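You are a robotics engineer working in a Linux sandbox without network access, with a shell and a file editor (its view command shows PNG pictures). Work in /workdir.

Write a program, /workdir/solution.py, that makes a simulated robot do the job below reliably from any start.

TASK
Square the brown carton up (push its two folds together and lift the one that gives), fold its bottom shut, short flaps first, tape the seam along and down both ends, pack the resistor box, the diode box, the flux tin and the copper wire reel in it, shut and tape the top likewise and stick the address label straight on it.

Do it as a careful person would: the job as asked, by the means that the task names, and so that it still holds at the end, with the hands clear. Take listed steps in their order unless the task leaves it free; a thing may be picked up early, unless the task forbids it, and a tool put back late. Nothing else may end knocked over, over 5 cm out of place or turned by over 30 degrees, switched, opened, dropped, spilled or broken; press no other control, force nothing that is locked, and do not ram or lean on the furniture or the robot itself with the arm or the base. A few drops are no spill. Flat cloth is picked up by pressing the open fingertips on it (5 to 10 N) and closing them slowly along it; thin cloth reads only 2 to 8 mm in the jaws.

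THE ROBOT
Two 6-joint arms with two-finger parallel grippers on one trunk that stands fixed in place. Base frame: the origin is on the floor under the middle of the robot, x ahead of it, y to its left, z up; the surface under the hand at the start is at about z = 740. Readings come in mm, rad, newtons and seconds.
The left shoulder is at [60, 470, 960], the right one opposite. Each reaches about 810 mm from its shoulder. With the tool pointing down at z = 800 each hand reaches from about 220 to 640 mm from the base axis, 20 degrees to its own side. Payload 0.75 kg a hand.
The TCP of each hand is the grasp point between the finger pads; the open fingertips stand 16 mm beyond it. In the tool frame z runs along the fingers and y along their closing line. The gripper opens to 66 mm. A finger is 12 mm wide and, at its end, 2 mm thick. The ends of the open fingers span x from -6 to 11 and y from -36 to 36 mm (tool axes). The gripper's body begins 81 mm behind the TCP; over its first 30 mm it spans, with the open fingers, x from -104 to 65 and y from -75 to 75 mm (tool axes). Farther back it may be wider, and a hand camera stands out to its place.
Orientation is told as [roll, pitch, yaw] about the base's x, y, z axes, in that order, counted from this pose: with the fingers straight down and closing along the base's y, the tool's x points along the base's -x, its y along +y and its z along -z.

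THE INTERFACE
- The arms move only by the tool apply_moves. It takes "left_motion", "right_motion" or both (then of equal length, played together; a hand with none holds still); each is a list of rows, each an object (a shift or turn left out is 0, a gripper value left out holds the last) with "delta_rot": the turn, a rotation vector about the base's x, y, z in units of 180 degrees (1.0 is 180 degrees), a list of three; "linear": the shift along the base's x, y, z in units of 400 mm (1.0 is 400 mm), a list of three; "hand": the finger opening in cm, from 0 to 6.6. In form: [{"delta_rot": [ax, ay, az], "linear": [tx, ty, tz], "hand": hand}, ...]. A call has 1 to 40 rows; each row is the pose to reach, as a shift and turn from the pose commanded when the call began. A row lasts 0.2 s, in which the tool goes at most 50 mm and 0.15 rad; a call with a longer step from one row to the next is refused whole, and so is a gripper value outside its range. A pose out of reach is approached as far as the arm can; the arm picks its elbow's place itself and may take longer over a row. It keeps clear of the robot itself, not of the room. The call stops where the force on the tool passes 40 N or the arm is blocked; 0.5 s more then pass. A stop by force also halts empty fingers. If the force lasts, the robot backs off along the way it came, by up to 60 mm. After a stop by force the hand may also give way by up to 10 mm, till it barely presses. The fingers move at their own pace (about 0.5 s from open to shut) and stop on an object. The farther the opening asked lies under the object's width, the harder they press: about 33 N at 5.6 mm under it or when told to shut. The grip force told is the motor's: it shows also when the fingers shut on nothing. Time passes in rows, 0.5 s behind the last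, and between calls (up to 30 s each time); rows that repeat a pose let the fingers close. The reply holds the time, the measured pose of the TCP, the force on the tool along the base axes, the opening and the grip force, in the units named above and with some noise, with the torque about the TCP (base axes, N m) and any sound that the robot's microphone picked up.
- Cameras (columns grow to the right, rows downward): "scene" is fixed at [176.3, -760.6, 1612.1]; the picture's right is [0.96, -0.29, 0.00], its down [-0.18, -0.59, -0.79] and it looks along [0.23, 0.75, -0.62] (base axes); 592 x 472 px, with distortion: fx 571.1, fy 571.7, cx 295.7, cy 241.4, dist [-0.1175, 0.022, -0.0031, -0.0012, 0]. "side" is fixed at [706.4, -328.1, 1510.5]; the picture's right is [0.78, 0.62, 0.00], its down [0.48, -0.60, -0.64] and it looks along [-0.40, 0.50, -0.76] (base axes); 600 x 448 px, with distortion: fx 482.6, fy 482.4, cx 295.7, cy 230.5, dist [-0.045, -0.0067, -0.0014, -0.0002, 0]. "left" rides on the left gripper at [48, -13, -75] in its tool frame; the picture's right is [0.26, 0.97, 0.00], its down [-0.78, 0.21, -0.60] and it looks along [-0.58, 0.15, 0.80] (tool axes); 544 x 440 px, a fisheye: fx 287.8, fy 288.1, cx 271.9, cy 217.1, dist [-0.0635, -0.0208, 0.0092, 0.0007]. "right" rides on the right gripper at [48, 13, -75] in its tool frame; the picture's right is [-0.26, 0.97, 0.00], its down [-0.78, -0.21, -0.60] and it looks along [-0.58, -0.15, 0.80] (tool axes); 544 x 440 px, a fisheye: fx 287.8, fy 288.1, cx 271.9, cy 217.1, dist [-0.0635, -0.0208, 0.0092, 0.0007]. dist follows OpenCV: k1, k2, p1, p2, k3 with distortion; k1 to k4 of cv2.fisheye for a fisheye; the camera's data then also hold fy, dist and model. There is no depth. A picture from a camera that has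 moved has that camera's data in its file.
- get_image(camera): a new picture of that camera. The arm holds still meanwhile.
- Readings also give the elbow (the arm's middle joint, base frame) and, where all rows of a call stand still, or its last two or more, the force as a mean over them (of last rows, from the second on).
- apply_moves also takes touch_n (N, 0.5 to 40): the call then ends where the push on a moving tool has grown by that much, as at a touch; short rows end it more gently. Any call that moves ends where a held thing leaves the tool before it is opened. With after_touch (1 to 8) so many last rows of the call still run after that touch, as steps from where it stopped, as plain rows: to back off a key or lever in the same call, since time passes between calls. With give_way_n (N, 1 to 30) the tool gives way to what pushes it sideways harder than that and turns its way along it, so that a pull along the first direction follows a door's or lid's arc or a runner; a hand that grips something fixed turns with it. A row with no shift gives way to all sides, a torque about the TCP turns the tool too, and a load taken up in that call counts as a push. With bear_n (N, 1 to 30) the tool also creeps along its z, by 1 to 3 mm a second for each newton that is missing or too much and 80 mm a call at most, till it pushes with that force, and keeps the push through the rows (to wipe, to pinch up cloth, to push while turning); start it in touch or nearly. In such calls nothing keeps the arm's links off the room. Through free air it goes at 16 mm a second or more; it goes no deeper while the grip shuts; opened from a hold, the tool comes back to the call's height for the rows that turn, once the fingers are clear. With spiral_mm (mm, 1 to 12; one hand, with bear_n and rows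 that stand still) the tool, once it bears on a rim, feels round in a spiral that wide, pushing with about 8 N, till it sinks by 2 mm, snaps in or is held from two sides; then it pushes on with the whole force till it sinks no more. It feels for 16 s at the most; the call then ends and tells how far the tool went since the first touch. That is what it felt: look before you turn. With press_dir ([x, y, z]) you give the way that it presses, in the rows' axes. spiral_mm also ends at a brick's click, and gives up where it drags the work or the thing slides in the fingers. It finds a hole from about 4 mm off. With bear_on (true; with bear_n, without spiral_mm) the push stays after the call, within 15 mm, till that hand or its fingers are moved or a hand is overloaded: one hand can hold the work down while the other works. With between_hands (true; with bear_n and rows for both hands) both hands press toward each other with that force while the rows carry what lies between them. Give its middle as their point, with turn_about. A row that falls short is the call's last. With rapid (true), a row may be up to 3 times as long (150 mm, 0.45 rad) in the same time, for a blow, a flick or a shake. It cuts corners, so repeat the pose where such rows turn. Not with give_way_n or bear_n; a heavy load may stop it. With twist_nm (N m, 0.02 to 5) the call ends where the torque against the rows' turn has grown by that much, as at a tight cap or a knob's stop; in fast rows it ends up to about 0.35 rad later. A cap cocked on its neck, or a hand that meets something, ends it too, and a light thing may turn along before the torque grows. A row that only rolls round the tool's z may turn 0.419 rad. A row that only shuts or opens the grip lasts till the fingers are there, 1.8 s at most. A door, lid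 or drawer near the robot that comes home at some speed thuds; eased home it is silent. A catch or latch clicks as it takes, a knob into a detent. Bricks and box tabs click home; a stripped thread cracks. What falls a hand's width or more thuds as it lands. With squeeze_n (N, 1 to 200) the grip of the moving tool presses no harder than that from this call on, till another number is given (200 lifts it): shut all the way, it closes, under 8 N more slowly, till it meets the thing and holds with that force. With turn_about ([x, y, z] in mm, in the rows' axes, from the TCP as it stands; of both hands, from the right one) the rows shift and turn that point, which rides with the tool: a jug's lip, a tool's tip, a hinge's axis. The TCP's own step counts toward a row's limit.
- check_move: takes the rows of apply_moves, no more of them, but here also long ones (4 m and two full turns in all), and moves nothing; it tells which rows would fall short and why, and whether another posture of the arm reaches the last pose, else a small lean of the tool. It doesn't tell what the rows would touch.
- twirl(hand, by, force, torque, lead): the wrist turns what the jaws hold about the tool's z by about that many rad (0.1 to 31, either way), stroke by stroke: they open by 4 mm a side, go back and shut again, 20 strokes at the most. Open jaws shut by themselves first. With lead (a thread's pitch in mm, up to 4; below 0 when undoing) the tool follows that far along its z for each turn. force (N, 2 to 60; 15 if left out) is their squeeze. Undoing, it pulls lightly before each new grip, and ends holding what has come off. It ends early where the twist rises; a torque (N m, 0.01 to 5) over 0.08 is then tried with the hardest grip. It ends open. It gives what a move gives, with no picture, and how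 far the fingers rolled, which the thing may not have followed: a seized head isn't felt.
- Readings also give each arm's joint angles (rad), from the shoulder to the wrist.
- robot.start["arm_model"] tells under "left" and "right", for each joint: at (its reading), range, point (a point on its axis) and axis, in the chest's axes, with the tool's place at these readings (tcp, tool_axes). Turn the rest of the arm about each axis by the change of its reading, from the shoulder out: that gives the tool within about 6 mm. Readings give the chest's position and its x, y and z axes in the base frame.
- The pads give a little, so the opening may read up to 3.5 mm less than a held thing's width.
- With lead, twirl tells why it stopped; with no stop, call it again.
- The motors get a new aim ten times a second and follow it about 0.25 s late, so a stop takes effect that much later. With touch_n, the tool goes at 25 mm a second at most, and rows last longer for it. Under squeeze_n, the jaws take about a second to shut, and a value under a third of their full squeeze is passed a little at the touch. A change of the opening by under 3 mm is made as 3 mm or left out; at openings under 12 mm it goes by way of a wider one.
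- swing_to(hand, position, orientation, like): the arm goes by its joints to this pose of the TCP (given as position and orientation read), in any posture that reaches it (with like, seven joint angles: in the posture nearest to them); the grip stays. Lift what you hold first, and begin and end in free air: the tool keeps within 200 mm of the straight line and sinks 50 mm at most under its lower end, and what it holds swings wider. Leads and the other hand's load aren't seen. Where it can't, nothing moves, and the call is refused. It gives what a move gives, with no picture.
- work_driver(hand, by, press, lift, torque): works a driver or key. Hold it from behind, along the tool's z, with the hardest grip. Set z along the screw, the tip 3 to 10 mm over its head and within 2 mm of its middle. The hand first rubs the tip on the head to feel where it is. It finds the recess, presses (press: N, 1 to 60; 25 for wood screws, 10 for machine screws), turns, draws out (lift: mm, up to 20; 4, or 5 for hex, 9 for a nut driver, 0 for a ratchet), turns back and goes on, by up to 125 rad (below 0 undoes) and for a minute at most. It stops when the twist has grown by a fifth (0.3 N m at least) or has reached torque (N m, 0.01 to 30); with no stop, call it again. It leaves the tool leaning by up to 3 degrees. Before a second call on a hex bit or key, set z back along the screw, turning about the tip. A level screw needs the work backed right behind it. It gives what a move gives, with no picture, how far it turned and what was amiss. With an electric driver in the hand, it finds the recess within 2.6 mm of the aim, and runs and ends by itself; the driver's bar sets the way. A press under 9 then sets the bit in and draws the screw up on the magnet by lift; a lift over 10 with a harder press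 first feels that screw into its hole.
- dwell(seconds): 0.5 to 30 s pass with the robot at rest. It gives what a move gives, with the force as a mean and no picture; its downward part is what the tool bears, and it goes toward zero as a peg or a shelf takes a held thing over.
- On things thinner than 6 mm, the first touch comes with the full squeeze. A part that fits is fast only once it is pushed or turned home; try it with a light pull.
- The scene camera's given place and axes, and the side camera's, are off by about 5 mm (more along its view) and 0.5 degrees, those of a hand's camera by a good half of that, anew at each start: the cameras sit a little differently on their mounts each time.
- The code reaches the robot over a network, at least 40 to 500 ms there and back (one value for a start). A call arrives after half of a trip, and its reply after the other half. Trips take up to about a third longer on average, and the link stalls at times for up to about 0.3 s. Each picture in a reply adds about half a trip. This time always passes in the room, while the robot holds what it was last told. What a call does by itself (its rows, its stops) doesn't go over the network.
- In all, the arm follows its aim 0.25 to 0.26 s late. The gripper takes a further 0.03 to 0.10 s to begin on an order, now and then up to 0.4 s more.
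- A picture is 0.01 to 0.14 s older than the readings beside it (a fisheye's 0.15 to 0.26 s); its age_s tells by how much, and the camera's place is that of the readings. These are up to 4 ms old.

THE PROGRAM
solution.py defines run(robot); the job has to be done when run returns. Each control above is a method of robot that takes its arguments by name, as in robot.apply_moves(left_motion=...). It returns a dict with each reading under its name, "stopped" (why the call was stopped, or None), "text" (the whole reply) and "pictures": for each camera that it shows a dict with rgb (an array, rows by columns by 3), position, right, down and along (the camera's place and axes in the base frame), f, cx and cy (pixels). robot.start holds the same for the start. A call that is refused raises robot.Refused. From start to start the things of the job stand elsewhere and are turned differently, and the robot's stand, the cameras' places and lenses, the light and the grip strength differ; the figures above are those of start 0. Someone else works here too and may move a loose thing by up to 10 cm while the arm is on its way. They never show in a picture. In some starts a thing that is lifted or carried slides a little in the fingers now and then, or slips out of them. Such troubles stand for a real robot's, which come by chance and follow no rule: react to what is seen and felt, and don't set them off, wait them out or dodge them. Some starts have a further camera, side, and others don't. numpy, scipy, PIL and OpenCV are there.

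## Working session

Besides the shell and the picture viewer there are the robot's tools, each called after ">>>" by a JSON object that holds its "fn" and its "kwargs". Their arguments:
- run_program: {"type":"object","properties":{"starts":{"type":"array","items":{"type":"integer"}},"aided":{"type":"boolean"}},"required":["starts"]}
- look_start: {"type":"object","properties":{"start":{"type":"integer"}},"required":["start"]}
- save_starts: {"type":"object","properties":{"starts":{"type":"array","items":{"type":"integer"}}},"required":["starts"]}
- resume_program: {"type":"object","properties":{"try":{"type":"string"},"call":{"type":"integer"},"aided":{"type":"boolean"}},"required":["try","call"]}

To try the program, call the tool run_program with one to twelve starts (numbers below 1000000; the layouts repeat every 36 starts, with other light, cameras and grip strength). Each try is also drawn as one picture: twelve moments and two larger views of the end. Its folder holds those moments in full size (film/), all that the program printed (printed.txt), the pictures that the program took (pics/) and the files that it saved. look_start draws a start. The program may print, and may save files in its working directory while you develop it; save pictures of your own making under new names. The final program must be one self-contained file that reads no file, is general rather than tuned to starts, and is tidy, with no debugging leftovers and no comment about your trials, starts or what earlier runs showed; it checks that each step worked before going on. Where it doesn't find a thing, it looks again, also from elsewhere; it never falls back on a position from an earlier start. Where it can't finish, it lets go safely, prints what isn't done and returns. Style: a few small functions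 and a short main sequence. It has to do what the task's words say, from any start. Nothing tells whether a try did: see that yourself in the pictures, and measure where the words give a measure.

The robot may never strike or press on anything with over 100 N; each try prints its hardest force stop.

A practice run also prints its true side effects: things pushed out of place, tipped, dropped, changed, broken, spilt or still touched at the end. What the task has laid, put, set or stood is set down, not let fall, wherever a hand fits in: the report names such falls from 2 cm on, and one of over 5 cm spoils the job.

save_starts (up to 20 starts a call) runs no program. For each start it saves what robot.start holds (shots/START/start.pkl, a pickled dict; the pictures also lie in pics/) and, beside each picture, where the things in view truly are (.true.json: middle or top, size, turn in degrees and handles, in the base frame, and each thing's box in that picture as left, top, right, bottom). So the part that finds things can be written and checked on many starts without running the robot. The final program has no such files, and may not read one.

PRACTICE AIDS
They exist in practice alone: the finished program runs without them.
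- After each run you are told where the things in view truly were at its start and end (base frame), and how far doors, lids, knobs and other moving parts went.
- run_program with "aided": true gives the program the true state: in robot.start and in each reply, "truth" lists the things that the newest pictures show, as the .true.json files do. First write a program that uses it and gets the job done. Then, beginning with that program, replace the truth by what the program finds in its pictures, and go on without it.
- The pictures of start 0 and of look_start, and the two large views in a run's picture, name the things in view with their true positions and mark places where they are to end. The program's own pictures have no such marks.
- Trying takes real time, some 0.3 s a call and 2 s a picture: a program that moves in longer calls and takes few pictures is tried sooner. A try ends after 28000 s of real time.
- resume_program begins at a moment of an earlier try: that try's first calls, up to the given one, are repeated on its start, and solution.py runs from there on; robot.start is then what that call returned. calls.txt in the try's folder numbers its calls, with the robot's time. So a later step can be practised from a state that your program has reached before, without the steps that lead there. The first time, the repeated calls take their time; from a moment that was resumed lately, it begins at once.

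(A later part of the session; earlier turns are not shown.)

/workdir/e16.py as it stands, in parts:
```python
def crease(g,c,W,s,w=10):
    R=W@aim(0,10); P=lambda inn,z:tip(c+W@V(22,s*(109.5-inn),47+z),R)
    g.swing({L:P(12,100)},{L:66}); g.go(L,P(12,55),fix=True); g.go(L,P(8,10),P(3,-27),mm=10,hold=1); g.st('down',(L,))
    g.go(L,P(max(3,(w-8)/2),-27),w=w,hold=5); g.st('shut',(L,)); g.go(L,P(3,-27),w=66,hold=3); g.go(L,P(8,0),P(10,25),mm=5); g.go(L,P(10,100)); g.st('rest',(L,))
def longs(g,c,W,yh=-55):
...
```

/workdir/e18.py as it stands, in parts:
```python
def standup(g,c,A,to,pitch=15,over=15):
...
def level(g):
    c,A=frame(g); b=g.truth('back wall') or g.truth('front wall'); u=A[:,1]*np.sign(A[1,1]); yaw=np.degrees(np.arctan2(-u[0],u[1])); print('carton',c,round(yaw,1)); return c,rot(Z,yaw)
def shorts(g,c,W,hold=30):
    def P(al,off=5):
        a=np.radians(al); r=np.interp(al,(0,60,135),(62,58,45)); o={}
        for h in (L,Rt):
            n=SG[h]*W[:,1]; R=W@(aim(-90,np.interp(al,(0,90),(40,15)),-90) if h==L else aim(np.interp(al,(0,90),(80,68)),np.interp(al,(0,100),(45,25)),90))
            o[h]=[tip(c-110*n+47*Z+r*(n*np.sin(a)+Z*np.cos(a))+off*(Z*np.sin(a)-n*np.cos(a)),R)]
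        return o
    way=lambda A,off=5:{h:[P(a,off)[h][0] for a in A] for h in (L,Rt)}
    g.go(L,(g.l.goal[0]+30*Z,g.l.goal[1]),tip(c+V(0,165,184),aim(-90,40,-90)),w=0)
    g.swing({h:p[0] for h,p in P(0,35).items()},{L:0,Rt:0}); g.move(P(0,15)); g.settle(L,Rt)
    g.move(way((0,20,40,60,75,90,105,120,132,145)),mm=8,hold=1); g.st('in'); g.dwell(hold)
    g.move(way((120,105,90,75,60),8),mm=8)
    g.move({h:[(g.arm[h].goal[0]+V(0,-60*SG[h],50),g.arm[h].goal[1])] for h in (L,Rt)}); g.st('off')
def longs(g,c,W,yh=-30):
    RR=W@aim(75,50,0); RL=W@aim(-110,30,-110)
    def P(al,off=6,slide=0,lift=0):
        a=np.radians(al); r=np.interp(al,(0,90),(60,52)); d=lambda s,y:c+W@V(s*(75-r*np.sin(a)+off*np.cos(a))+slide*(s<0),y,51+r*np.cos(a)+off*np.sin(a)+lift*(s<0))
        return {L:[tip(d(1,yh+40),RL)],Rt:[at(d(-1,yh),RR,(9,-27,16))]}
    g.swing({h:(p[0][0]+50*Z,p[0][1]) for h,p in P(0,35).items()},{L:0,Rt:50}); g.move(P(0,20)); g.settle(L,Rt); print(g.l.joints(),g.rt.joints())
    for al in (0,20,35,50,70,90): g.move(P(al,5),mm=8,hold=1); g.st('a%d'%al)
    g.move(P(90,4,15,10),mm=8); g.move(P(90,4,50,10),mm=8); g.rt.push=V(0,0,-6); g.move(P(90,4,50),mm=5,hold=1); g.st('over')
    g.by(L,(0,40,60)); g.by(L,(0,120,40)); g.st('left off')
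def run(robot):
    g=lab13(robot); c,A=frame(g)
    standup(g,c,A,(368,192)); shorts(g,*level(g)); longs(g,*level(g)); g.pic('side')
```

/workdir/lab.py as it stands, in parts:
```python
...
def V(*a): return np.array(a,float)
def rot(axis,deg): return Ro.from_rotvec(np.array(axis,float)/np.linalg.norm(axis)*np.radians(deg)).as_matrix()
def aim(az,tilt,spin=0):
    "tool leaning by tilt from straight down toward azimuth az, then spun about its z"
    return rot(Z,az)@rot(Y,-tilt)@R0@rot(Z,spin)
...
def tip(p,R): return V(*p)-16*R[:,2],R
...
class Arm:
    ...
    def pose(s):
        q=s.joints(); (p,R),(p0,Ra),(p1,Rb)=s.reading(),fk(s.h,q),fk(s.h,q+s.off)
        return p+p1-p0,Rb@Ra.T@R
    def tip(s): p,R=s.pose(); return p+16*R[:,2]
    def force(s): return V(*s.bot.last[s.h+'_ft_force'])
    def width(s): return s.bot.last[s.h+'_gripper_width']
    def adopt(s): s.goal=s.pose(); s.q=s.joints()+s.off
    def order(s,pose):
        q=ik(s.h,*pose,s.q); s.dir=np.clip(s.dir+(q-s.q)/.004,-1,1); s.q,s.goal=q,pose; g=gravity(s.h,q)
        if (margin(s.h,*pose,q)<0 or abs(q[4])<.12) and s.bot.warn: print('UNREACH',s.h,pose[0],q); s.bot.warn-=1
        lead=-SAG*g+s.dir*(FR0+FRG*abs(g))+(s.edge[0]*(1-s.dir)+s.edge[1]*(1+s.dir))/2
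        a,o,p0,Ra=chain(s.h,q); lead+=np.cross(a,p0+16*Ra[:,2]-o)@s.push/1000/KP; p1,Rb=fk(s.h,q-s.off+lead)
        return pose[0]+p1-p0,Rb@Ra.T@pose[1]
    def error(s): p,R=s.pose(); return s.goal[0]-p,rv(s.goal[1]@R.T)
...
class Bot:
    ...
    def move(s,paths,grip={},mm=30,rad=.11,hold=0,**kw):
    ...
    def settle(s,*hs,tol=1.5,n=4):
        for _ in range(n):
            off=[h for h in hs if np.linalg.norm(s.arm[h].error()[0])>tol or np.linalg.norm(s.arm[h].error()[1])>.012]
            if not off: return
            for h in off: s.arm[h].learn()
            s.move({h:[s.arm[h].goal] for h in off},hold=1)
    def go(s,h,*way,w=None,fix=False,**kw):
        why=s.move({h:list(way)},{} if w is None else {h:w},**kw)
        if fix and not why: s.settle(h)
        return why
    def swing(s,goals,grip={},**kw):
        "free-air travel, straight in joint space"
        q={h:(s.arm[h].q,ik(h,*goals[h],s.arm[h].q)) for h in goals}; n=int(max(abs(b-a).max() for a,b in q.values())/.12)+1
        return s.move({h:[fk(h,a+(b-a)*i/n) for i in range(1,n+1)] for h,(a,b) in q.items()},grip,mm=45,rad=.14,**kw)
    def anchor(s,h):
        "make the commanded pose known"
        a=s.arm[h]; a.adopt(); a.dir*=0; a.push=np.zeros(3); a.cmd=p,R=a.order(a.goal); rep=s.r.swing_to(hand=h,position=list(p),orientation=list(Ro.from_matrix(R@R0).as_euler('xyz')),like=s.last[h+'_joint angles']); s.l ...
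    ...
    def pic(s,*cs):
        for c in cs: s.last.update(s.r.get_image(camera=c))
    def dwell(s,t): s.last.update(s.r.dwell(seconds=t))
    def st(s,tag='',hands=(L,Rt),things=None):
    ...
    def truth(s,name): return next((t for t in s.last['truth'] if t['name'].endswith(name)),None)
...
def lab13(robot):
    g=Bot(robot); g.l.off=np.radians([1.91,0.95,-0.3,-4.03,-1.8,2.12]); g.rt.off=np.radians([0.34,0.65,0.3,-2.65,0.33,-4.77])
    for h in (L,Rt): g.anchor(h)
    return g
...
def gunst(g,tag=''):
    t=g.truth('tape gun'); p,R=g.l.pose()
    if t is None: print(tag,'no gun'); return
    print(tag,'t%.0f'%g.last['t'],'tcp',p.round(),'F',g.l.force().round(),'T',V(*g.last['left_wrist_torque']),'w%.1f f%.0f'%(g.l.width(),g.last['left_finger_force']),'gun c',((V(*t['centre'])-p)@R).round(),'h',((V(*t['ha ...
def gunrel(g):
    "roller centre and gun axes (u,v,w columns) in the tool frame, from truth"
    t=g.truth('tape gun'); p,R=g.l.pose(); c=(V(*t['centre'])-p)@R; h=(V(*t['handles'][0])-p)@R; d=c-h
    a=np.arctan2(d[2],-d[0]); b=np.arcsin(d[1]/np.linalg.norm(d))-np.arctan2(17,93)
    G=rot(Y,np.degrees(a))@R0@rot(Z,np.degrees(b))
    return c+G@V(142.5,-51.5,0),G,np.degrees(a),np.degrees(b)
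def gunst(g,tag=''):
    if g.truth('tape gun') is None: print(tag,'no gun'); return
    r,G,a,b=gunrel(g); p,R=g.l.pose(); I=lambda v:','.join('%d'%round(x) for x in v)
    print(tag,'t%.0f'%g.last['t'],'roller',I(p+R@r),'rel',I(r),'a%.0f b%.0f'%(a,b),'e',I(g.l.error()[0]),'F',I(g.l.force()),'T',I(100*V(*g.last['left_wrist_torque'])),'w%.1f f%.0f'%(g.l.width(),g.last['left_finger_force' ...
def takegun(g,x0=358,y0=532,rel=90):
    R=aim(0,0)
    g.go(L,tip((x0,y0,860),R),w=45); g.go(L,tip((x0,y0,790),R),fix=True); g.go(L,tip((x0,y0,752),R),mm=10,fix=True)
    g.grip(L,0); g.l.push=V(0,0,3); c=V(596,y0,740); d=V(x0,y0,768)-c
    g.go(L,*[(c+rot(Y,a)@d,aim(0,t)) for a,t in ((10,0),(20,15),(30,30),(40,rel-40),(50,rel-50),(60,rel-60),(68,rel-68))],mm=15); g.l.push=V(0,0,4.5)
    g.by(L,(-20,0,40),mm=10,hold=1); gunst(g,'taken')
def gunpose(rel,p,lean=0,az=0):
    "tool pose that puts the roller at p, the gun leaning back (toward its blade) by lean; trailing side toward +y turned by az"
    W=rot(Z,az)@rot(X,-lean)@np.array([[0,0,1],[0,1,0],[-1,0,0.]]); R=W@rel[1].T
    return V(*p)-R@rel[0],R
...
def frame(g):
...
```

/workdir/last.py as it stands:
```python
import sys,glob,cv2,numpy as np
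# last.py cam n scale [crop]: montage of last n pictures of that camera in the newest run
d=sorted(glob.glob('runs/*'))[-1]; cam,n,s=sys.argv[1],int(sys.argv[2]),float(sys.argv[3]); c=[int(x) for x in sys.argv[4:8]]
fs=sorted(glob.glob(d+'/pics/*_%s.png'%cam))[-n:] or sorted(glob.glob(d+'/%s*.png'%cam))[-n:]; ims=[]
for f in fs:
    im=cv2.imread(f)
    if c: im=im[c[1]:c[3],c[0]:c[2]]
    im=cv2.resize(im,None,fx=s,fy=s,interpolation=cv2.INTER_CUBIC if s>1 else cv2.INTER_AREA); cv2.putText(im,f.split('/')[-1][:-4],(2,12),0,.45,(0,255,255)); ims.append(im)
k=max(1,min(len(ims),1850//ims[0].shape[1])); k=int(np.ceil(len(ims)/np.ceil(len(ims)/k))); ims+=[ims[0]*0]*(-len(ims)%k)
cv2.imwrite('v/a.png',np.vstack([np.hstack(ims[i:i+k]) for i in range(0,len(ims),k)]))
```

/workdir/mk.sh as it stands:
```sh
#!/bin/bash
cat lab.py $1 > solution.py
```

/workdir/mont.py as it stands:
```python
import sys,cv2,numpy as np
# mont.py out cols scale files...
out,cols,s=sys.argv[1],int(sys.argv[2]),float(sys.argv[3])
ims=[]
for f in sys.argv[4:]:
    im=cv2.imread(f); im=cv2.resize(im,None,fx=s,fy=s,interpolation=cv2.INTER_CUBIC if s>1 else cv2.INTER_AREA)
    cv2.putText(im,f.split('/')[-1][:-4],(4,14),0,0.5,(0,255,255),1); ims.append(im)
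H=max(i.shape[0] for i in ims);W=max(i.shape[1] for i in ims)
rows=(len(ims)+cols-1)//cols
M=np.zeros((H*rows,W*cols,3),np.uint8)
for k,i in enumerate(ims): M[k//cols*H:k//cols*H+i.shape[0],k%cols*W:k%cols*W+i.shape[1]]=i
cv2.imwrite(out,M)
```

>>> {"fn": "resume_program", "kwargs": {"try": "040_start13", "call": 75, "aided": true}}

```text
start 13: the program ran to its end; ended at 116 s after 1 calls; force stops 0; side effects: none; picture: runs/044_start13/film.png
truly, at the start (base frame, mm): resistor box middle [296.0, 14.0, 755.0], turned 74.0 degrees; brown carton inside top [395.0, 345.0, 818.0], turned -90.0 degrees; diode box middle [450.0, 29.0, 754.0], turned 63.0 degrees; flux tin middle [406.0, -80.0, 753.0], turned -90.0 degrees; copper wire reel middle [320.0, -96.0, 756.0], turned -90.0 degrees; address label middle [545.0, -25.0, 815.0], turned -90.0 degrees; brown carton left bottom flap middle [355.0, 380.0, 748.0], turned to 0.0 degrees (shut 90.0, open 0.0); brown carton front bottom flap middle [351.0, 345.0, 742.0], turned to 0.0 degrees (shut 90.0, open 0.0); brown carton left wall middle [440.0, 380.0, 748.0], turned to 2.0 degrees (shut 90.0, open 0.0); brown carton back bottom flap middle [351.0, 195.0, 751.0], turned to 0.0 degrees (shut 90.0, open 0.0); brown carton right bottom flap middle [355.0, 160.0, 744.0], turned to -0.0 degrees (shut 90.0, open 0.0); red tape gun middle [443.0, 550.0, 769.0], turned 0.0 degrees; brown carton left top flap middle [525.0, 380.0, 748.0], turned to 0.0 degrees (shut 90.0, open 0.0); black banana plug middle [329.0, -191.0, 746.0], turned 90.0 degrees; brown carton front top flap middle [529.0, 345.0, 742.0], turned to 0.0 degrees (shut 90.0, open 0.0); brown carton back wall middle [440.0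, 195.0, 751.0], turned to 178.0 degrees (shut 90.0, open 0.0)
truly, at the end (base frame, mm): brown carton middle [287.0, 199.0, 866.0], turned -89.0 degrees; resistor box middle [296.0, 14.0, 755.0], turned 74.0 degrees; brown carton inside top [364.0, 201.0, 911.0], turned -89.0 degrees; diode box middle [450.0, 29.0, 754.0], turned 63.0 degrees; flux tin middle [406.0, -80.0, 753.0], turned -90.0 degrees; copper wire reel middle [320.0, -96.0, 756.0], turned -90.0 degrees; address label middle [545.0, -25.0, 815.0], turned -90.0 degrees; brown carton right bottom flap middle [365.0, 81.0, 951.0], turned to -0.0 degrees (shut 90.0, open 0.0); brown carton left bottom flap middle [362.0, 305.0, 951.0], turned to 0.0 degrees (shut 90.0, open 0.0); brown carton right wall middle [365.0, 81.0, 866.0], turned to 83.8 degrees (shut 90.0, open 0.0); brown carton left wall middle [362.0, 305.0, 866.0], turned to 83.8 degrees (shut 90.0, open 0.0); brown carton front bottom flap middle [287.0, 199.0, 955.0], turned to 0.5 degrees (shut 90.0, open 0.0); brown carton back bottom flap middle [440.0, 186.0, 955.0], turned to 0.5 degrees (shut 90.0, open 0.0); brown carton back wall middle [440.0, 186.0, 866.0], turned to 96.2 degrees (shut 90.0, open 0.0); brown carton right top flap middle [365.0, 81.0, 782.0], turned to -0.0 degrees (shut 90.0, open 0.0); brown carton left top flap middle [362.0, 305.0, 782.0], turned to 0.0 degrees (shut 90.0, open 0.0)
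truly, parts that move: brown carton left bottom flap turns from 90 (shut) to 0 (open) degrees: 0 at the start, 0 to 0 on the way, 0 at the end; brown carton front bottom flap turns from 90 (shut) to 0 (open) degrees: 0 at the start, 0 to 0.5 on the way, 0.5 at the end; brown carton left wall turns from 90 (shut) to 0 (open) degrees: 2 at the start, 2 to 83.8 on the way, 83.8 at the end; brown carton back bottom flap turns from 90 (shut) to 0 (open) degrees: 0 at the start, 0 to 0.5 on the way, 0.5 at the end; brown carton right bottom flap turns from 90 (shut) to 0 (open) degrees: -0 at the start, -0 to -0 on the way, -0 at the end; brown carton left top flap turns from 90 (shut) to 0 (open) degrees: 0 at the start, 0 to 0 on the way, 0 at the end; brown carton front top flap turns from 90 (shut) to 0 (open) degrees: 0 at the start, 0 to 0 on the way, 0 at the end; brown carton back wall turns from 90 (shut) to 0 (open) degrees: 178 at the start, 96.2 to 178 on the way, 96.2 at the end
now t115 |l 364,317,976 e0,-1,13 F-4,0,-2 w0 |r 366,69,976 e1,3,13 F-3,-5,-1 w0 | [carton 287,199,866 y-89.0 t90] lw83@362,305,866 rw83@365,81,866
[ 0.01 -0.12  2.1   0.83  1.24 -0.28] [0.94 0.46 1.35 0.59 0.66 0.87]
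```

```bash
cd /workdir; python3 - <<'E'
s=open('e18.py').read()
s=s.replace("g.move(P(0,15)); g.settle(L,Rt)\n    g.move(way((0,20,40,60,75,90,105,120,132,145)),mm=8,hold=1); g.st('in'); g.dwell(hold)\n    g.move(way((120,105,90,75,60),8),mm=8)",
"""g.move(P(0,15)); g.settle(L,Rt); print(g.l.edge*1000,g.rt.edge*1000)
    for A in ((0,10),(20,),(30,40)): g.move(way(A),mm=8); g.st('a%d'%A[-1])
    if g.truth('right bottom flap')['now']<20: raise RuntimeError
    g.move(way((60,75,90,105,120)),mm=8,hold=1); g.st('in')
    g.move(way((105,90,75,60),8),mm=8)""")
c=open('e16.py').read().split('def longs')[0].replace("g.st('shut',(L,));","g.st('shut',(L,)); g.dwell(5);").replace("; g.st('down',(L,))","")
s=s.split('def run')[0]+c+'''def run(robot):
    g=lab13(robot); c,A=frame(g)
    standup(g,c,A,(368,192)); shorts(g,*level(g)); g.go(Rt,tip((300,-60,1020),aim(60,50,60))); g.go(L,(g.l.goal[0]+V(0,0,70),g.l.goal[1]))
    crease(g,*level(g),1); crease(g,*level(g),-1); longs(g,*level(g)); g.pic('side')
'''
s=s.replace("for al in (0,20,35,50,70,90): g.move(P(al,5),mm=8,hold=1); g.st('a%d'%al)","for al in (0,20,35,50,70,90):\n        g.move(P(al,5),mm=8,hold=1); g.st('a%d'%al)\n        if abs(g.l.error()[0][0])>14: return")
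open('e18.py','w').write(s)
E
./mk.sh e18.py
```

```text
(no output)
```

>>> {"fn": "resume_program", "kwargs": {"try": "030_start13", "call": 45, "aided": true}}

```text
start 13: the program ran to its end; ended at 198 s after 77 calls; force stops 0; side effects: pc carton back bottom is still touched; pc carton front bottom is still touched; picture: runs/045_start13/film.png
truly, at the start (base frame, mm): resistor box middle [296.0, 14.0, 755.0], turned 74.0 degrees; brown carton inside top [395.0, 345.0, 818.0], turned -90.0 degrees; diode box middle [450.0, 29.0, 754.0], turned 63.0 degrees; flux tin middle [406.0, -80.0, 753.0], turned -90.0 degrees; copper wire reel middle [320.0, -96.0, 756.0], turned -90.0 degrees; address label middle [545.0, -25.0, 815.0], turned -90.0 degrees; brown carton left bottom flap middle [355.0, 380.0, 748.0], turned to 0.0 degrees (shut 90.0, open 0.0); brown carton front bottom flap middle [351.0, 345.0, 742.0], turned to 0.0 degrees (shut 90.0, open 0.0); brown carton left wall middle [440.0, 380.0, 748.0], turned to 2.0 degrees (shut 90.0, open 0.0); brown carton back bottom flap middle [351.0, 195.0, 751.0], turned to 0.0 degrees (shut 90.0, open 0.0); brown carton right bottom flap middle [355.0, 160.0, 744.0], turned to -0.0 degrees (shut 90.0, open 0.0); red tape gun middle [443.0, 550.0, 769.0], turned 0.0 degrees; brown carton left top flap middle [525.0, 380.0, 748.0], turned to 0.0 degrees (shut 90.0, open 0.0); black banana plug middle [329.0, -191.0, 746.0], turned 90.0 degrees; brown carton front top flap middle [529.0, 345.0, 742.0], turned to 0.0 degrees (shut 90.0, open 0.0); brown carton back wall middle [440.0, 195.0, 751.0], turned to 178.0 degrees (shut 90.0, open 0.0)
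truly, at the end (base frame, mm): brown carton middle [277.0, 199.0, 866.0], turned -80.0 degrees; resistor box middle [296.0, 14.0, 755.0], turned 74.0 degrees; brown carton inside top [352.0, 212.0, 911.0], turned -80.0 degrees; diode box middle [450.0, 29.0, 754.0], turned 63.0 degrees; flux tin middle [406.0, -80.0, 753.0], turned -90.0 degrees; copper wire reel middle [320.0, -96.0, 756.0], turned -90.0 degrees; address label middle [545.0, -25.0, 815.0], turned -90.0 degrees; brown carton right bottom flap middle [367.0, 137.0, 908.0], turned to 97.7 degrees (shut 90.0, open 0.0); brown carton back bottom flap middle [391.0, 214.0, 919.0], turned to 87.0 degrees (shut 90.0, open 0.0); brown carton front bottom flap middle [314.0, 206.0, 918.0], turned to 89.0 degrees (shut 90.0, open 0.0); brown carton right wall middle [373.0, 100.0, 866.0], turned to 87.8 degrees (shut 90.0, open 0.0); brown carton back wall middle [429.0, 220.0, 866.0], turned to 92.2 degrees (shut 90.0, open 0.0); brown carton left bottom flap middle [338.0, 282.0, 907.0], turned to 98.7 degrees (shut 90.0, open 0.0); brown carton left wall middle [333.0, 320.0, 866.0], turned to 87.8 degrees (shut 90.0, open 0.0); brown carton right top flap middle [372.0, 100.0, 781.0], turned to -0.0 degrees (shut 90.0, open 0.0); brown carton back top flap middle [428.0, 220.0, 778.0], turned to 2.1 degrees (shut 90.0, open 0.0)
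truly, parts that move: brown carton left bottom flap turns from 90 (shut) to 0 (open) degrees: 0 at the start, 0 to 168.7 on the way, 98.7 at the end; brown carton front bottom flap turns from 90 (shut) to 0 (open) degrees: 0 at the start, -1.5 to 89 on the way, 89 at the end; brown carton left wall turns from 90 (shut) to 0 (open) degrees: 2 at the start, 2 to 88.4 on the way, 87.8 at the end; brown carton back bottom flap turns from 90 (shut) to 0 (open) degrees: 0 at the start, -6.7 to 88.4 on the way, 87 at the end; brown carton right bottom flap turns from 90 (shut) to 0 (open) degrees: -0 at the start, -0 to 164.5 on the way, 97.7 at the end; brown carton left top flap turns from 90 (shut) to 0 (open) degrees: 0 at the start, 0 to 0 on the way, -0 at the end; brown carton front top flap turns from 90 (shut) to 0 (open) degrees: 0 at the start, -1.1 to 1.2 on the way, -1.1 at the end; brown carton back wall turns from 90 (shut) to 0 (open) degrees: 178 at the start, 91.6 to 178 on the way, 92.2 at the end
ton 287,203,866 y-91.0 t90] bb-1 fb-1 lb106 lw87@365,311,866 rb93 rw87@362,87,866
off t122 |l 361,318,998 e3,0,1 F0,0,-3 w0 |r 362,71,1000 e3,-1,-1 F6,9,1 w0 | [carton 287,206,866 y-91.0 t90] bb-1 fb-1 lb54 lw87@365,313,866 rb48 rw87@363,89,866
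carton [364. 201. 866.] -0.5
STOP stopped in row 2 (left hand): the held thing left the tool; the commanded pose is now the measured one
shut t139 |l 386,306,886 e0,1,0 F3,-3,2 w14 | [carton 290,202,868 y-89.0 t90] bb-1 fb-1 ft1 lb157 lw87@364,313,866 rb47
rest t150 |l 387,300,1013 e-1,1,0 F1,0,-3 w66 | [carton 291,202,866 y-88.0 t90] bb-1 fb-1 lb110 lw87@366,312,866 rb47 rw87@371,89,866
carton [368.5 200.5 866. ] 1.3
STOP stopped in row 1 (left hand): the held thing left the tool; the commanded pose is now the measured one
shut t162 |l 392,92,887 e0,0,0 F0,-1,0 w10 | [carton 284,199,866 y-85.0 t90] bb-1 fb-1 lb98 rb163 rw87@371,90,867
rest t173 |l 394,101,1007 e-1,1,6 F-1,0,-4 w66 | [carton 285,196,866 y-84.0 t90] bb-1 bt1 fb-1 lb98 lw87@351,312,866 rb99 rw87@372,89,866
carton [361.5 200.5 866. ] 5.4
[0.3  0.31 1.45 0.61 1.39 0.27] [ 1.25  0.55  1.2   0.24  0.51 -0.19]
a0 t183 |l 442,219,977 e-2,-1,0 F9,-1,0 w0 |r 261,175,988 e-2,-1,-4 F-6,-9,-1 w49 | [carton 279,196,866 y-83.0 t90] bb3 fb3 lb98 lw87@342,313,866 rb99 rw87@369,91,866
a20 t185 |l 426,219,975 e-5,-3,-2 F13,0,2 w0 |r 272,179,986 e7,-4,-5 F-8,-10,0 w49 | [carton 275,198,866 y-81.0 t90] bb14 fb14 lb98 lw87@333,318,866 rb99 rw87@370,97,866
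a35 t186 |l 413,219,970 e-6,-4,-3 F11,-1,3 w0 |r 284,182,982 e9,-5,-8 F-8,-9,2 w49 | [carton 274,199,866 y-80.0 t90] bb26 fb25 lb98 lw87@331,319,866 rb99 rw87@370,98,866
a50 t187 |l 402,217,961 e-5,-3,-4 F10,-1,4 w0 |r 297,184,973 e6,-6,-9 F-9,-10,1 w49 | [carton 274,199,866 y-80.0 t90] bb39 fb40 lb98 lw87@331,319,866 rb99 rw87@370,98,866
a70 t189 |l 390,214,945 e-3,-2,-5 F6,1,5 w0 |r 309,186,962 e4,-8,-15 F-7,-6,4 w49 | [carton 276,199,866 y-80.0 t90] bb58 bt2 fb53 lb98 lw87@333,319,866 rb97 rw87@372,99,866
a90 t190 |l 385,213,918 e-1,0,4 F1,2,7 w0 |r 318,184,944 e-2,-5,-15 F0,3,6 w49 | [carton 280,197,866 y-80.0 t90] bb86 bt4 fb70 ft-1 lb98 lw88@336,319,866 rb97 rw88@376,98,866
over t195 |l 384,213,917 e-1,0,4 F0,2,7 w0 |r 368,184,926 e-2,-1,1 F0,3,6 w50 | [carton 279,199,866 y-80.0 t90] bb88 bt4 fb88 lb98 lw87@336,320,866 rb97 rw87@375,99,866
left off t198 |l 384,370,1022 e-1,3,-1 F0,0,-4 w0 |r 369,184,926 e-3,-1,2 F1,2,9 w50 | [carton 277,199,866 y-80.0 t90] bb87 bt2 fb89 lb98 lw87@333,320,866 rb97 rw87@373,100,866
```

```bash
cd /workdir; head -22 $(ls -d runs/* | tail -1)/printed.txt | cut -c1-200
```

```text
STOP stopped in row 26 (left hand): the arm was blocked (upper arm on something outside); the commanded pose is now the measured one
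grip t85 |l 303,218,903 e0,1,-1 F-2,3,3 w3 | [carton 376,223,745 y-96.0 t3] bb-6 lw84@392,327,822 rw84@368,105,822
set t97 |l 445,186,946 e0,0,-3 F5,-4,4 w2 | [carton 288,202,867 y-90.0 t90] lw83@364,306,867 rw83@364,83,867
off t100 |l 445,186,1035 e0,0,-2 F-7,4,-4 w30 | [carton 288,202,866 y-90.0 t90] lw83@364,306,866 rw83@365,82,866
carton [364.5 194.  866. ] 0.3
[[ 1.1  -1.11  1.58  1.43  0.15 -5.45]
 [ 3.69 -1.08 -0.43 -1.87  1.74 -6.14]] [[  0.53 -19.91   4.86  16.85 -14.3  -15.44]
 [ -1.65 -13.15  13.15  20.48  -2.62 -14.43]]
a10 t112 |l 363,299,972 e1,-1,2 F-3,3,0 w0 |r 368,88,975 e-3,2,-1 F-6,-9,-1 w0 | [carton 288,202,866 y-90.0 t90] lb9 lw83@364,307,866 rb10 rw83@365,83,866
a20 t114 |l 364,291,972 e0,-3,0 F-5,7,0 w0 |r 367,98,974 e-2,2,-3 F-5,-11,-1 w0 | [carton 288,202,866 y-90.0 t90] lb17 lw83@364,306,866 rb19 rw83@365,83,866
a40 t115 |l 364,273,964 e0,-3,-2 F-5,5,2 w0 |r 371,116,966 e-6,3,-4 F-4,-12,-1 w0 | [carton 289,202,866 y-90.0 t90] bb-1 fb-1 lb34 lw83@365,306,866 rb37 rw83@366,83,866
in t118 |l 363,257,896 e1,3,-3 F2,-4,5 w0 |r 363,135,912 e2,-7,-18 F5,13,5 w0 | [carton 287,203,866 y-91.0 t90] bb-1 fb-1 lb106 lw87@365,311,866 rb93 rw87@362,87,866
off t122 |l 361,318,998 e3,0,1 F0,0,-3 w0 |r 362,71,1000 e3,-1,-1 F6,9,1 w0 | [carton 287,206,866 y-91.0 t90] bb-1 fb-1 lb54 lw87@365,313,866 rb48 rw87@363,89,866
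carton [364. 201. 866.] -0.5
STOP stopped in row 2 (left hand): the held thing left the tool; the commanded pose is now the measured one
shut t139 |l 386,306,886 e0,1,0 F3,-3,2 w14 | [carton 290,202,868 y-89.0 t90] bb-1 fb-1 ft1 lb157 lw87@364,313,866 rb47
rest t150 |l 387,300,1013 e-1,1,0 F1,0,-3 w66 | [carton 291,202,866 y-88.0 t90] bb-1 fb-1 lb110 lw87@366,312,866 rb47 rw87@371,89,866
carton [368.5 200.5 866. ] 1.3
STOP stopped in row 1 (left hand): the held thing left the tool; the commanded pose is now the measured one
shut t162 |l 392,92,887 e0,0,0 F0,-1,0 w10 | [carton 284,199,866 y-85.0 t90] bb-1 fb-1 lb98 rb163 rw87@371,90,867
rest t173 |l 394,101,1007 e-1,1,6 F-1,0,-4 w66 | [carton 285,196,866 y-84.0 t90] bb-1 bt1 fb-1 lb98 lw87@351,312,866 rb99 rw87@372,89,866
carton [361.5 200.5 866. ] 5.4
```

```bash
cd /workdir
tail -1 runs/045_start13/calls.txt; cat > e21.py <<'E'
def hold13(robot):
    g=Bot(robot); g.l.off=np.radians([1.91,0.95,-0.3,-4.03,-1.8,2.12]); g.rt.off=np.radians([0.34,0.65,0.3,-2.65,0.33,-4.77]); g.anchor(L); g.rt.adopt(); return g
def run(robot):
    g=hold13(robot); g.pic('side'); g.swing({L:tip((358,500,900),aim(0,0))},{L:45}); takegun(g); rel=gunrel(g)
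    g.go(L,gunpose(rel,(380,440,850),0,0),gunpose(rel,(340,380,870),20,10),mm=20,fix=True); g.pic('side'); gunst(g,'ready'); g.st()
E
./mk.sh e21.py
```

```text
122 198.0 s get_image
```

>>> {"fn": "resume_program", "kwargs": {"try": "045_start13", "call": 122, "aided": true}}

```text
start 13: the program ran to its end; ended at 218 s after 12 calls; force stops 0; side effects: pc carton back bottom is still touched; pc carton front bottom is still touched; pc gun is still touched; picture: runs/046_start13/film.png
truly, at the start (base frame, mm): resistor box middle [296.0, 14.0, 755.0], turned 74.0 degrees; brown carton inside top [395.0, 345.0, 818.0], turned -90.0 degrees; diode box middle [450.0, 29.0, 754.0], turned 63.0 degrees; flux tin middle [406.0, -80.0, 753.0], turned -90.0 degrees; copper wire reel middle [320.0, -96.0, 756.0], turned -90.0 degrees; address label middle [545.0, -25.0, 815.0], turned -90.0 degrees; brown carton left bottom flap middle [355.0, 380.0, 748.0], turned to 0.0 degrees (shut 90.0, open 0.0); brown carton front bottom flap middle [351.0, 345.0, 742.0], turned to 0.0 degrees (shut 90.0, open 0.0); brown carton left wall middle [440.0, 380.0, 748.0], turned to 2.0 degrees (shut 90.0, open 0.0); brown carton back bottom flap middle [351.0, 195.0, 751.0], turned to 0.0 degrees (shut 90.0, open 0.0); brown carton right bottom flap middle [355.0, 160.0, 744.0], turned to -0.0 degrees (shut 90.0, open 0.0); red tape gun middle [443.0, 550.0, 769.0], turned 0.0 degrees; brown carton left top flap middle [525.0, 380.0, 748.0], turned to 0.0 degrees (shut 90.0, open 0.0); black banana plug middle [329.0, -191.0, 746.0], turned 90.0 degrees; brown carton front top flap middle [529.0, 345.0, 742.0], turned to 0.0 degrees (shut 90.0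, open 0.0); brown carton back wall middle [440.0, 195.0, 751.0], turned to 178.0 degrees (shut 90.0, open 0.0)
truly, at the end (base frame, mm): brown carton middle [277.0, 199.0, 866.0], turned -80.0 degrees; resistor box middle [296.0, 14.0, 755.0], turned 74.0 degrees; brown carton inside top [352.0, 212.0, 911.0], turned -80.0 degrees; diode box middle [450.0, 29.0, 754.0], turned 63.0 degrees; flux tin middle [406.0, -80.0, 753.0], turned -90.0 degrees; copper wire reel middle [320.0, -96.0, 756.0], turned -90.0 degrees; address label middle [545.0, -25.0, 815.0], turned -90.0 degrees; brown carton right bottom flap middle [367.0, 137.0, 908.0], turned to 97.6 degrees (shut 90.0, open 0.0); brown carton back bottom flap middle [391.0, 214.0, 919.0], turned to 87.3 degrees (shut 90.0, open 0.0); brown carton front bottom flap middle [314.0, 206.0, 918.0], turned to 89.3 degrees (shut 90.0, open 0.0); brown carton right wall middle [373.0, 100.0, 866.0], turned to 87.8 degrees (shut 90.0, open 0.0); brown carton back wall middle [429.0, 220.0, 866.0], turned to 92.2 degrees (shut 90.0, open 0.0); brown carton left bottom flap middle [338.0, 282.0, 907.0], turned to 98.7 degrees (shut 90.0, open 0.0); red tape gun middle [320.0, 470.0, 982.0], turned -80.0 degrees; brown carton left wall middle [333.0, 320.0, 866.0], turned to 87.8 degrees (shut 90.0, open 0.0); brown carton right top flap middle [372.0, 99.0, 781.0], turned to -0.0 degrees (shut 90.0, open 0.0)
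truly, parts that move: brown carton left bottom flap turns from 90 (shut) to 0 (open) degrees: 0 at the start, 0 to 168.7 on the way, 98.7 at the end; brown carton front bottom flap turns from 90 (shut) to 0 (open) degrees: 0 at the start, -1.5 to 89.3 on the way, 89.3 at the end; brown carton left wall turns from 90 (shut) to 0 (open) degrees: 2 at the start, 2 to 88.4 on the way, 87.8 at the end; brown carton back bottom flap turns from 90 (shut) to 0 (open) degrees: 0 at the start, -6.7 to 88.4 on the way, 87.3 at the end; brown carton right bottom flap turns from 90 (shut) to 0 (open) degrees: -0 at the start, -0 to 164.5 on the way, 97.6 at the end; brown carton left top flap turns from 90 (shut) to 0 (open) degrees: 0 at the start, 0 to 0 on the way, -0 at the end; brown carton front top flap turns from 90 (shut) to 0 (open) degrees: 0 at the start, -1.1 to 1.2 on the way, -1.1 at the end; brown carton back wall turns from 90 (shut) to 0 (open) degrees: 178 at the start, 91.6 to 178 on the way, 92.2 at the end
taken t213 roller 606,500,787 rel -1,-32,241 a89 b-0 e -1,-1,1 F 1,0,-7 T -12,11,5 w21.8 f22
ready t218 roller 338,374,866 rel 1,-37,247 a89 b-0 e 1,0,0 F 4,1,-2 T 16,-7,4 w21.8 f22
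 t218 |l 322,487,1070 e1,0,0 F4,1,-2 w22 |r 371,183,926 e-1,0,0 F0,-1,9 w50 | [carton 277,199,866 y-80.0 t90] bb87 fb89 lb98 lw87@333,320,866 rb97 rw87@373,100,866
```

```bash
cd /workdir; tail -1 runs/046_start13/calls.txt; python3 last.py side 1 1.5
```

```text
134 218.0 s get_image
```

View /workdir/v/a.png

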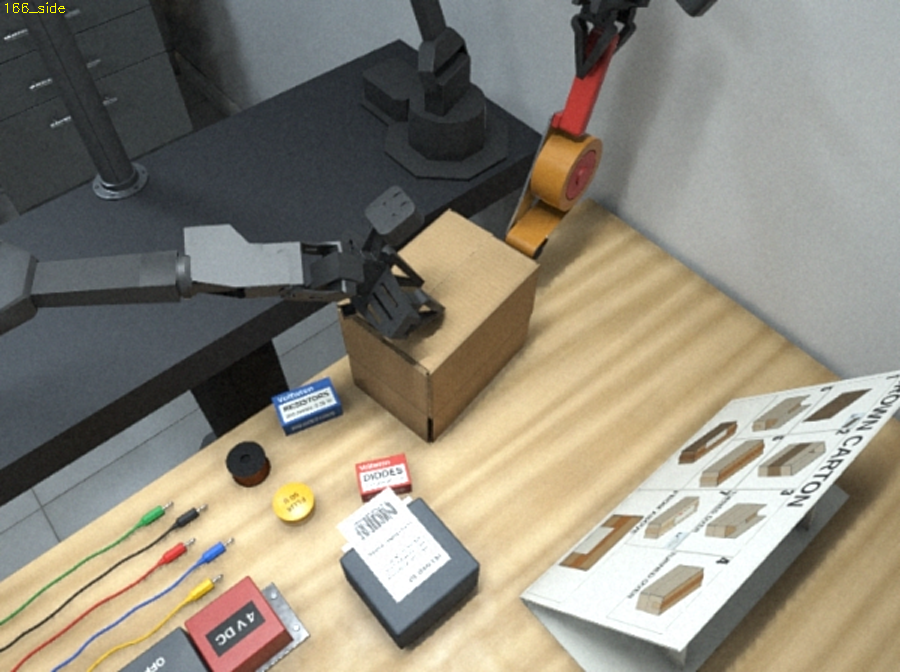

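```bash
cd /workdir; cat > e22.py <<'E'
def hold13(robot):
    g=Bot(robot); g.l.off=np.radians([1.91,0.95,-0.3,-4.03,-1.8,2.12]); g.rt.off=np.radians([0.34,0.65,0.3,-2.65,0.33,-4.77]); g.l.push=V(0,0,4.5); g.l.adopt(); g.l.cmd=g.l.order(g.l.goal); g.rt.adopt(); return g
def run(robot):
    g=hold13(robot); g.pic('side'); rel=gunrel(g); c=V(353,210,921); W=rot(Z,10)
    def say(tag):
        r,G,a,b=gunrel(g); p,R=g.l.pose(); t=g.truth('brown carton'); txt=[x for x in g.last['text'].split('\n') if 'sound' in x.lower() or 'heard' in x.lower() or 'tape' in x.lower()]
        print(tag,((p+R@r-c)@W).round(),'a%.0f b%.0f'%(a,b),'F',g.l.force().round(),'T%.2f'%g.last['left_wrist_torque'][0],'w%.1f'%g.l.width(),t['centre'],t['yaw'],g.truth('front bottom flap')['now'],txt)
    P=lambda y,z,lean:gunpose(rel,c+W@V(0,y,z),lean,10)
    g.go(L,P(140,-52,30),fix=True); say('pre'); g.pic('side'); rel=gunrel(g)
    for y in (125,119,113): g.go(L,P(y,-52,30),mm=3,hold=2); g.pic('side'); say(y)
    for z in (-35,-15,0): g.go(L,P(113,z,30),mm=4,hold=1); g.pic('side'); say(z)
    g.l.push=V(0,0,-2)
    for y,z,l in ((113,8,25),(100,10,15),(80,10,10),(50,10,10),(20,10,10)): g.go(L,P(y,z,l),mm=4,hold=1); g.pic('side'); say(y)
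    g.pic(L,Rt); print([t['name'] for t in g.last['truth'] if 'tape' in t['name']])
E
./mk.sh e22.py
```

```text
(no output)
```

>>> {"fn": "resume_program", "kwargs": {"try": "046_start13", "call": 134, "aided": true}}

```text
start 13: the program ran to its end; ended at 250 s after 29 calls; force stops 0; side effects: pc carton back bottom is still touched; pc carton front bottom is still touched; pc gun is still touched; picture: runs/047_start13/film.png
truly, at the start (base frame, mm): resistor box middle [296.0, 14.0, 755.0], turned 74.0 degrees; brown carton inside top [395.0, 345.0, 818.0], turned -90.0 degrees; diode box middle [450.0, 29.0, 754.0], turned 63.0 degrees; flux tin middle [406.0, -80.0, 753.0], turned -90.0 degrees; copper wire reel middle [320.0, -96.0, 756.0], turned -90.0 degrees; address label middle [545.0, -25.0, 815.0], turned -90.0 degrees; brown carton left bottom flap middle [355.0, 380.0, 748.0], turned to 0.0 degrees (shut 90.0, open 0.0); brown carton front bottom flap middle [351.0, 345.0, 742.0], turned to 0.0 degrees (shut 90.0, open 0.0); brown carton left wall middle [440.0, 380.0, 748.0], turned to 2.0 degrees (shut 90.0, open 0.0); brown carton back bottom flap middle [351.0, 195.0, 751.0], turned to 0.0 degrees (shut 90.0, open 0.0); brown carton right bottom flap middle [355.0, 160.0, 744.0], turned to -0.0 degrees (shut 90.0, open 0.0); red tape gun middle [443.0, 550.0, 769.0], turned 0.0 degrees; brown carton left top flap middle [525.0, 380.0, 748.0], turned to 0.0 degrees (shut 90.0, open 0.0); black banana plug middle [329.0, -191.0, 746.0], turned 90.0 degrees; brown carton front top flap middle [529.0, 345.0, 742.0], turned to 0.0 degrees (shut 90.0, open 0.0); brown carton back wall middle [440.0, 195.0, 751.0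], turned to 178.0 degrees (shut 90.0, open 0.0)
truly, at the end (base frame, mm): brown carton middle [289.0, 135.0, 866.0], turned -77.0 degrees; resistor box middle [294.0, -9.0, 755.0], turned 65.0 degrees; brown carton inside top [364.0, 152.0, 911.0], turned -77.0 degrees; diode box middle [454.0, 11.0, 754.0], turned 61.0 degrees; flux tin middle [406.0, -80.0, 753.0], turned -90.0 degrees; copper wire reel middle [320.0, -96.0, 756.0], turned -90.0 degrees; address label middle [545.0, -25.0, 815.0], turned -90.0 degrees; brown carton back bottom flap middle [403.0, 155.0, 919.0], turned to 87.3 degrees (shut 90.0, open 0.0); brown carton front bottom flap middle [326.0, 143.0, 917.0], turned to 89.4 degrees (shut 90.0, open 0.0); brown carton left bottom flap middle [347.0, 221.0, 907.0], turned to 98.6 degrees (shut 90.0, open 0.0); brown carton back wall middle [440.0, 163.0, 866.0], turned to 92.2 degrees (shut 90.0, open 0.0); brown carton right bottom flap middle [382.0, 77.0, 908.0], turned to 97.6 degrees (shut 90.0, open 0.0); brown carton left wall middle [340.0, 258.0, 866.0], turned to 87.8 degrees (shut 90.0, open 0.0); red tape gun middle [336.0, 325.0, 1060.0], turned -90.0 degrees; brown carton right wall middle [389.0, 40.0, 866.0], turned to 87.8 degrees (shut 90.0, open 0.0); brown carton back top flap middle [439.0, 163.0, 778.0], turned to 1.3 degrees (shut 90.0, open 0.0)
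truly, parts that move: brown carton left bottom flap turns from 90 (shut) to 0 (open) degrees: 0 at the start, 0 to 98.7 on the way, 98.6 at the end; brown carton front bottom flap turns from 90 (shut) to 0 (open) degrees: 0 at the start, 0 to 89.4 on the way, 89.4 at the end; brown carton left wall turns from 90 (shut) to 0 (open) degrees: 2 at the start, 2 to 87.8 on the way, 87.8 at the end; brown carton back bottom flap turns from 90 (shut) to 0 (open) degrees: 0 at the start, 0 to 87.4 on the way, 87.3 at the end; brown carton right bottom flap turns from 90 (shut) to 0 (open) degrees: -0 at the start, -0 to 97.7 on the way, 97.6 at the end; brown carton left top flap turns from 90 (shut) to 0 (open) degrees: 0 at the start, 0 to 0 on the way, 0 at the end; brown carton front top flap turns from 90 (shut) to 0 (open) degrees: 0 at the start, 0 to 0 on the way, 0 at the end; brown carton back wall turns from 90 (shut) to 0 (open) degrees: 178 at the start, 92.2 to 178 on the way, 92.2 at the end
pre [  2. 142. -53.] a89 b0 F [-3. -1. -5.] T0.08 w21.8 [277.0, 199.0, 866.0] -80.0 89.4 []
125 [  3. 124. -50.] a89 b-0 F [ 2.  1. -4.] T0.27 w21.8 [277.0, 199.0, 866.0] -80.0 89.4 []
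119 [  4. 124. -54.] a89 b1 F [ 4.  4. -2.] T0.37 w21.8 [277.0, 199.0, 866.0] -80.0 89.4 []
113 [  5. 125. -58.] a88 b3 F [ 4.  6. -2.] T0.49 w22.0 [277.0, 199.0, 866.0] -80.0 89.4 []
-35 [  2. 124. -42.] a89 b2 F [-0.  2. -8.] T0.48 w22.0 [277.0, 199.0, 866.0] -80.0 89.4 []
-15 [ -1. 123. -21.] a89 b2 F [-1.  1. -7.] T0.53 w22.0 [277.0, 199.0, 866.0] -80.0 89.4 []
0 [  0. 124.  -7.] a89 b3 F [-3.  0. -8.] T0.62 w22.0 [277.0, 199.0, 866.0] -80.0 89.4 []
113 [ -0. 126.   0.] a89 b3 F [-1.  0. -8.] T0.11 w22.0 [277.0, 199.0, 866.0] -80.0 89.4 []
100 [ -1. 121.   1.] a90 b3 F [-5.  3. -7.] T0.48 w22.1 [277.0, 199.0, 866.0] -80.0 89.4 []
80 [  1. 121.   0.] a90 b7 F [-4.  8.  2.] T0.88 w22.9 [277.0, 199.0, 866.0] -80.0 89.4 []
50 [-0. 91. -2.] a90 b7 F [-5.  7. -4.] T1.03 w23.0 [282.0, 166.0, 866.0] -79.0 89.4 []
20 [ 2. 61. -3.] a90 b7 F [-7.  7. -7.] T1.02 w23.0 [289.0, 135.0, 866.0] -77.0 89.4 []
['red tape gun']
```

```bash
cd /workdir; python3 last.py side 10 1.5 220 40 430 260
```

```text
(no output)
```

View /workdir/v/a.png

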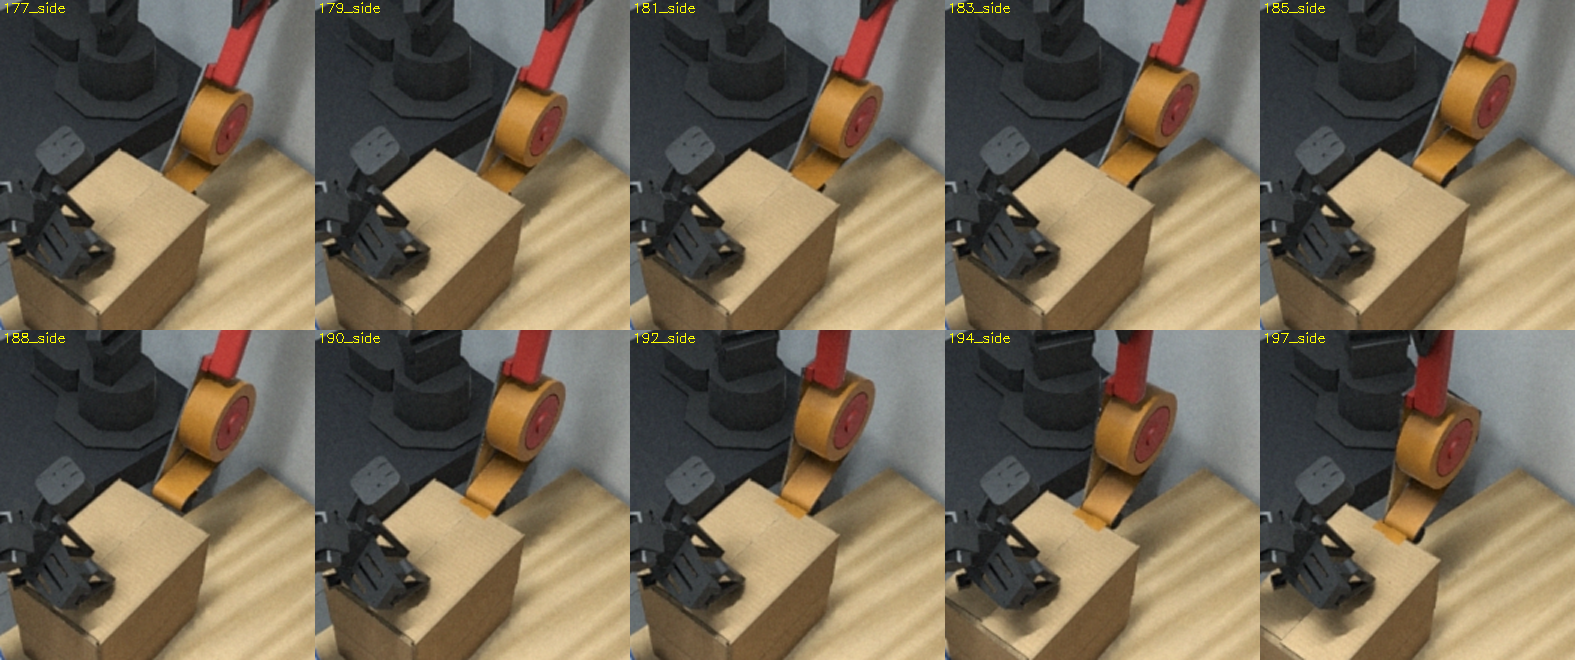

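```bash
cd /workdir; d=runs/047_start13; python3 mont.py v/a.png 3 1.1 $(ls $d/pics/*_left.png | tail -1) $(ls $d/pics/*_right.png | tail -1); ls $d/pics | tail -30 | tr '\n' ' '; cat $d/calls.txt | tail -30 | tr '\n' ';'
```

```text
168_side.json 168_side.png 172_side.json 172_side.png 175_side.json 175_side.png 177_side.json 177_side.png 179_side.json 179_side.png 181_side.json 181_side.png 183_side.json 183_side.png 185_side.json 185_side.png 188_side.json 188_side.png 190_side.json 190_side.png 192_side.json 192_side.png 194_side.json 194_side.png 197_side.json 197_side.png 198_left.json 198_left.png 199_right.json 199_right.png 134 218.0 s get_image;135 218.3 s get_image;136 219.5 s apply_moves;137 220.6 s apply_moves;138 221.7 s apply_moves;139 221.8 s get_image;140 224.0 s apply_moves;141 224.1 s get_image;142 225.7 s apply_moves;143 225.9 s get_image;144 227.4 s apply_moves;145 227.6 s get_image;146 229.6 s apply_moves;147 229.7 s get_image;148 231.7 s apply_moves;149 231.9 s get_image;150 233.7 s apply_moves;151 233.8 s get_image;152 236.2 s apply_moves;153 236.5 s get_image;154 240.4 s apply_moves;155 240.7 s get_image;156 243.9 s apply_moves;157 244.1 s get_image;158 246.6 s apply_moves;159 246.8 s get_image;160 249.4 s apply_moves;161 249.5 s get_image;162 249.8 s get_image;163 250.0 s get_image;
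```

View /workdir/v/a.png

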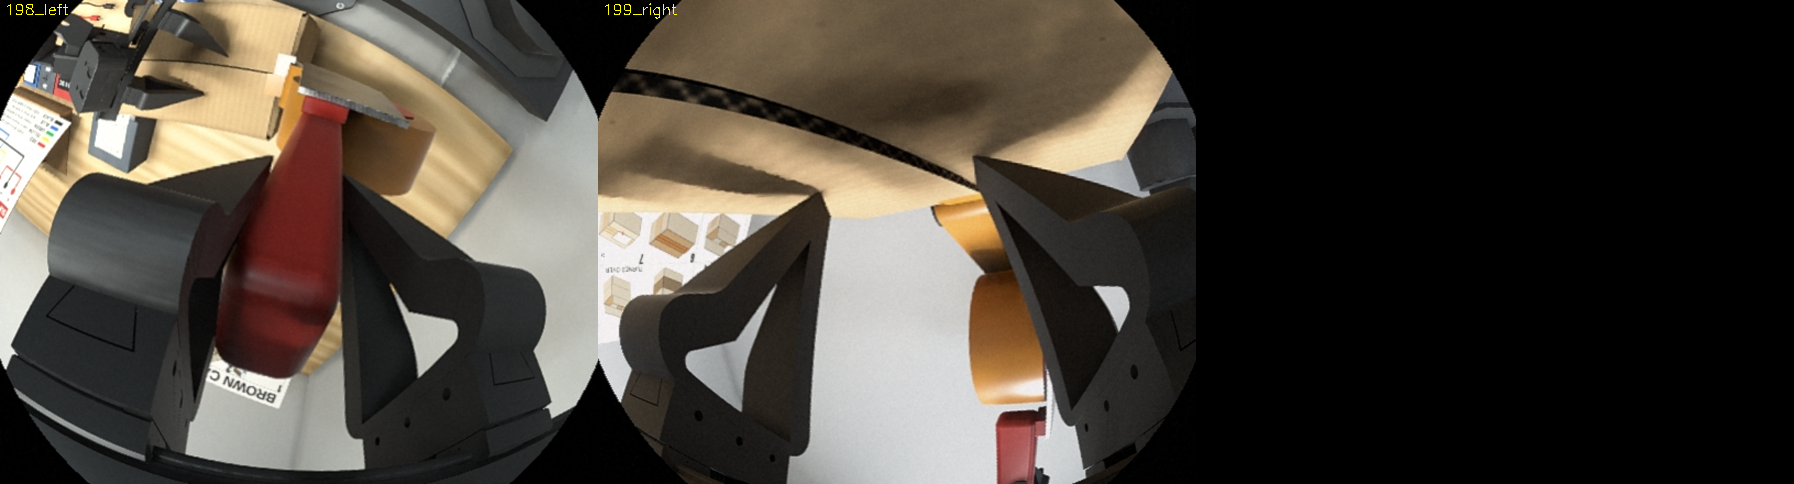

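```bash
cd /workdir; python3 - <<'E'
s=open('e22.py').read().split("    g.go(L,P(140")[0]
s+='''    say('pre'); g.l.push=V(0,-2,4.5)
    for y,z,l in ((122,6,25),(118,14,20),(106,15,10)): g.go(L,P(y,z,l),mm=4,hold=1); g.pic('side'); say(y)
    g.l.push=V(0,0,0)
    for y,z,l in ((100,11,5),(80,11,0),(50,11,0),(25,11,0)): g.go(L,P(y,z,l),mm=4,hold=1); g.pic('side'); say(y)
    g.l.push=V(0,0,4.5)
    for y,z,l in ((25,30,0),(25,70,0),(100,90,0),(200,40,10)): g.go(L,P(y,z,l),mm=6,hold=1); g.pic('side'); say(y)
    g.pic(L)
'''
open('e22.py','w').write(s)
E
./mk.sh e22.py
```

```text
(no output)
```

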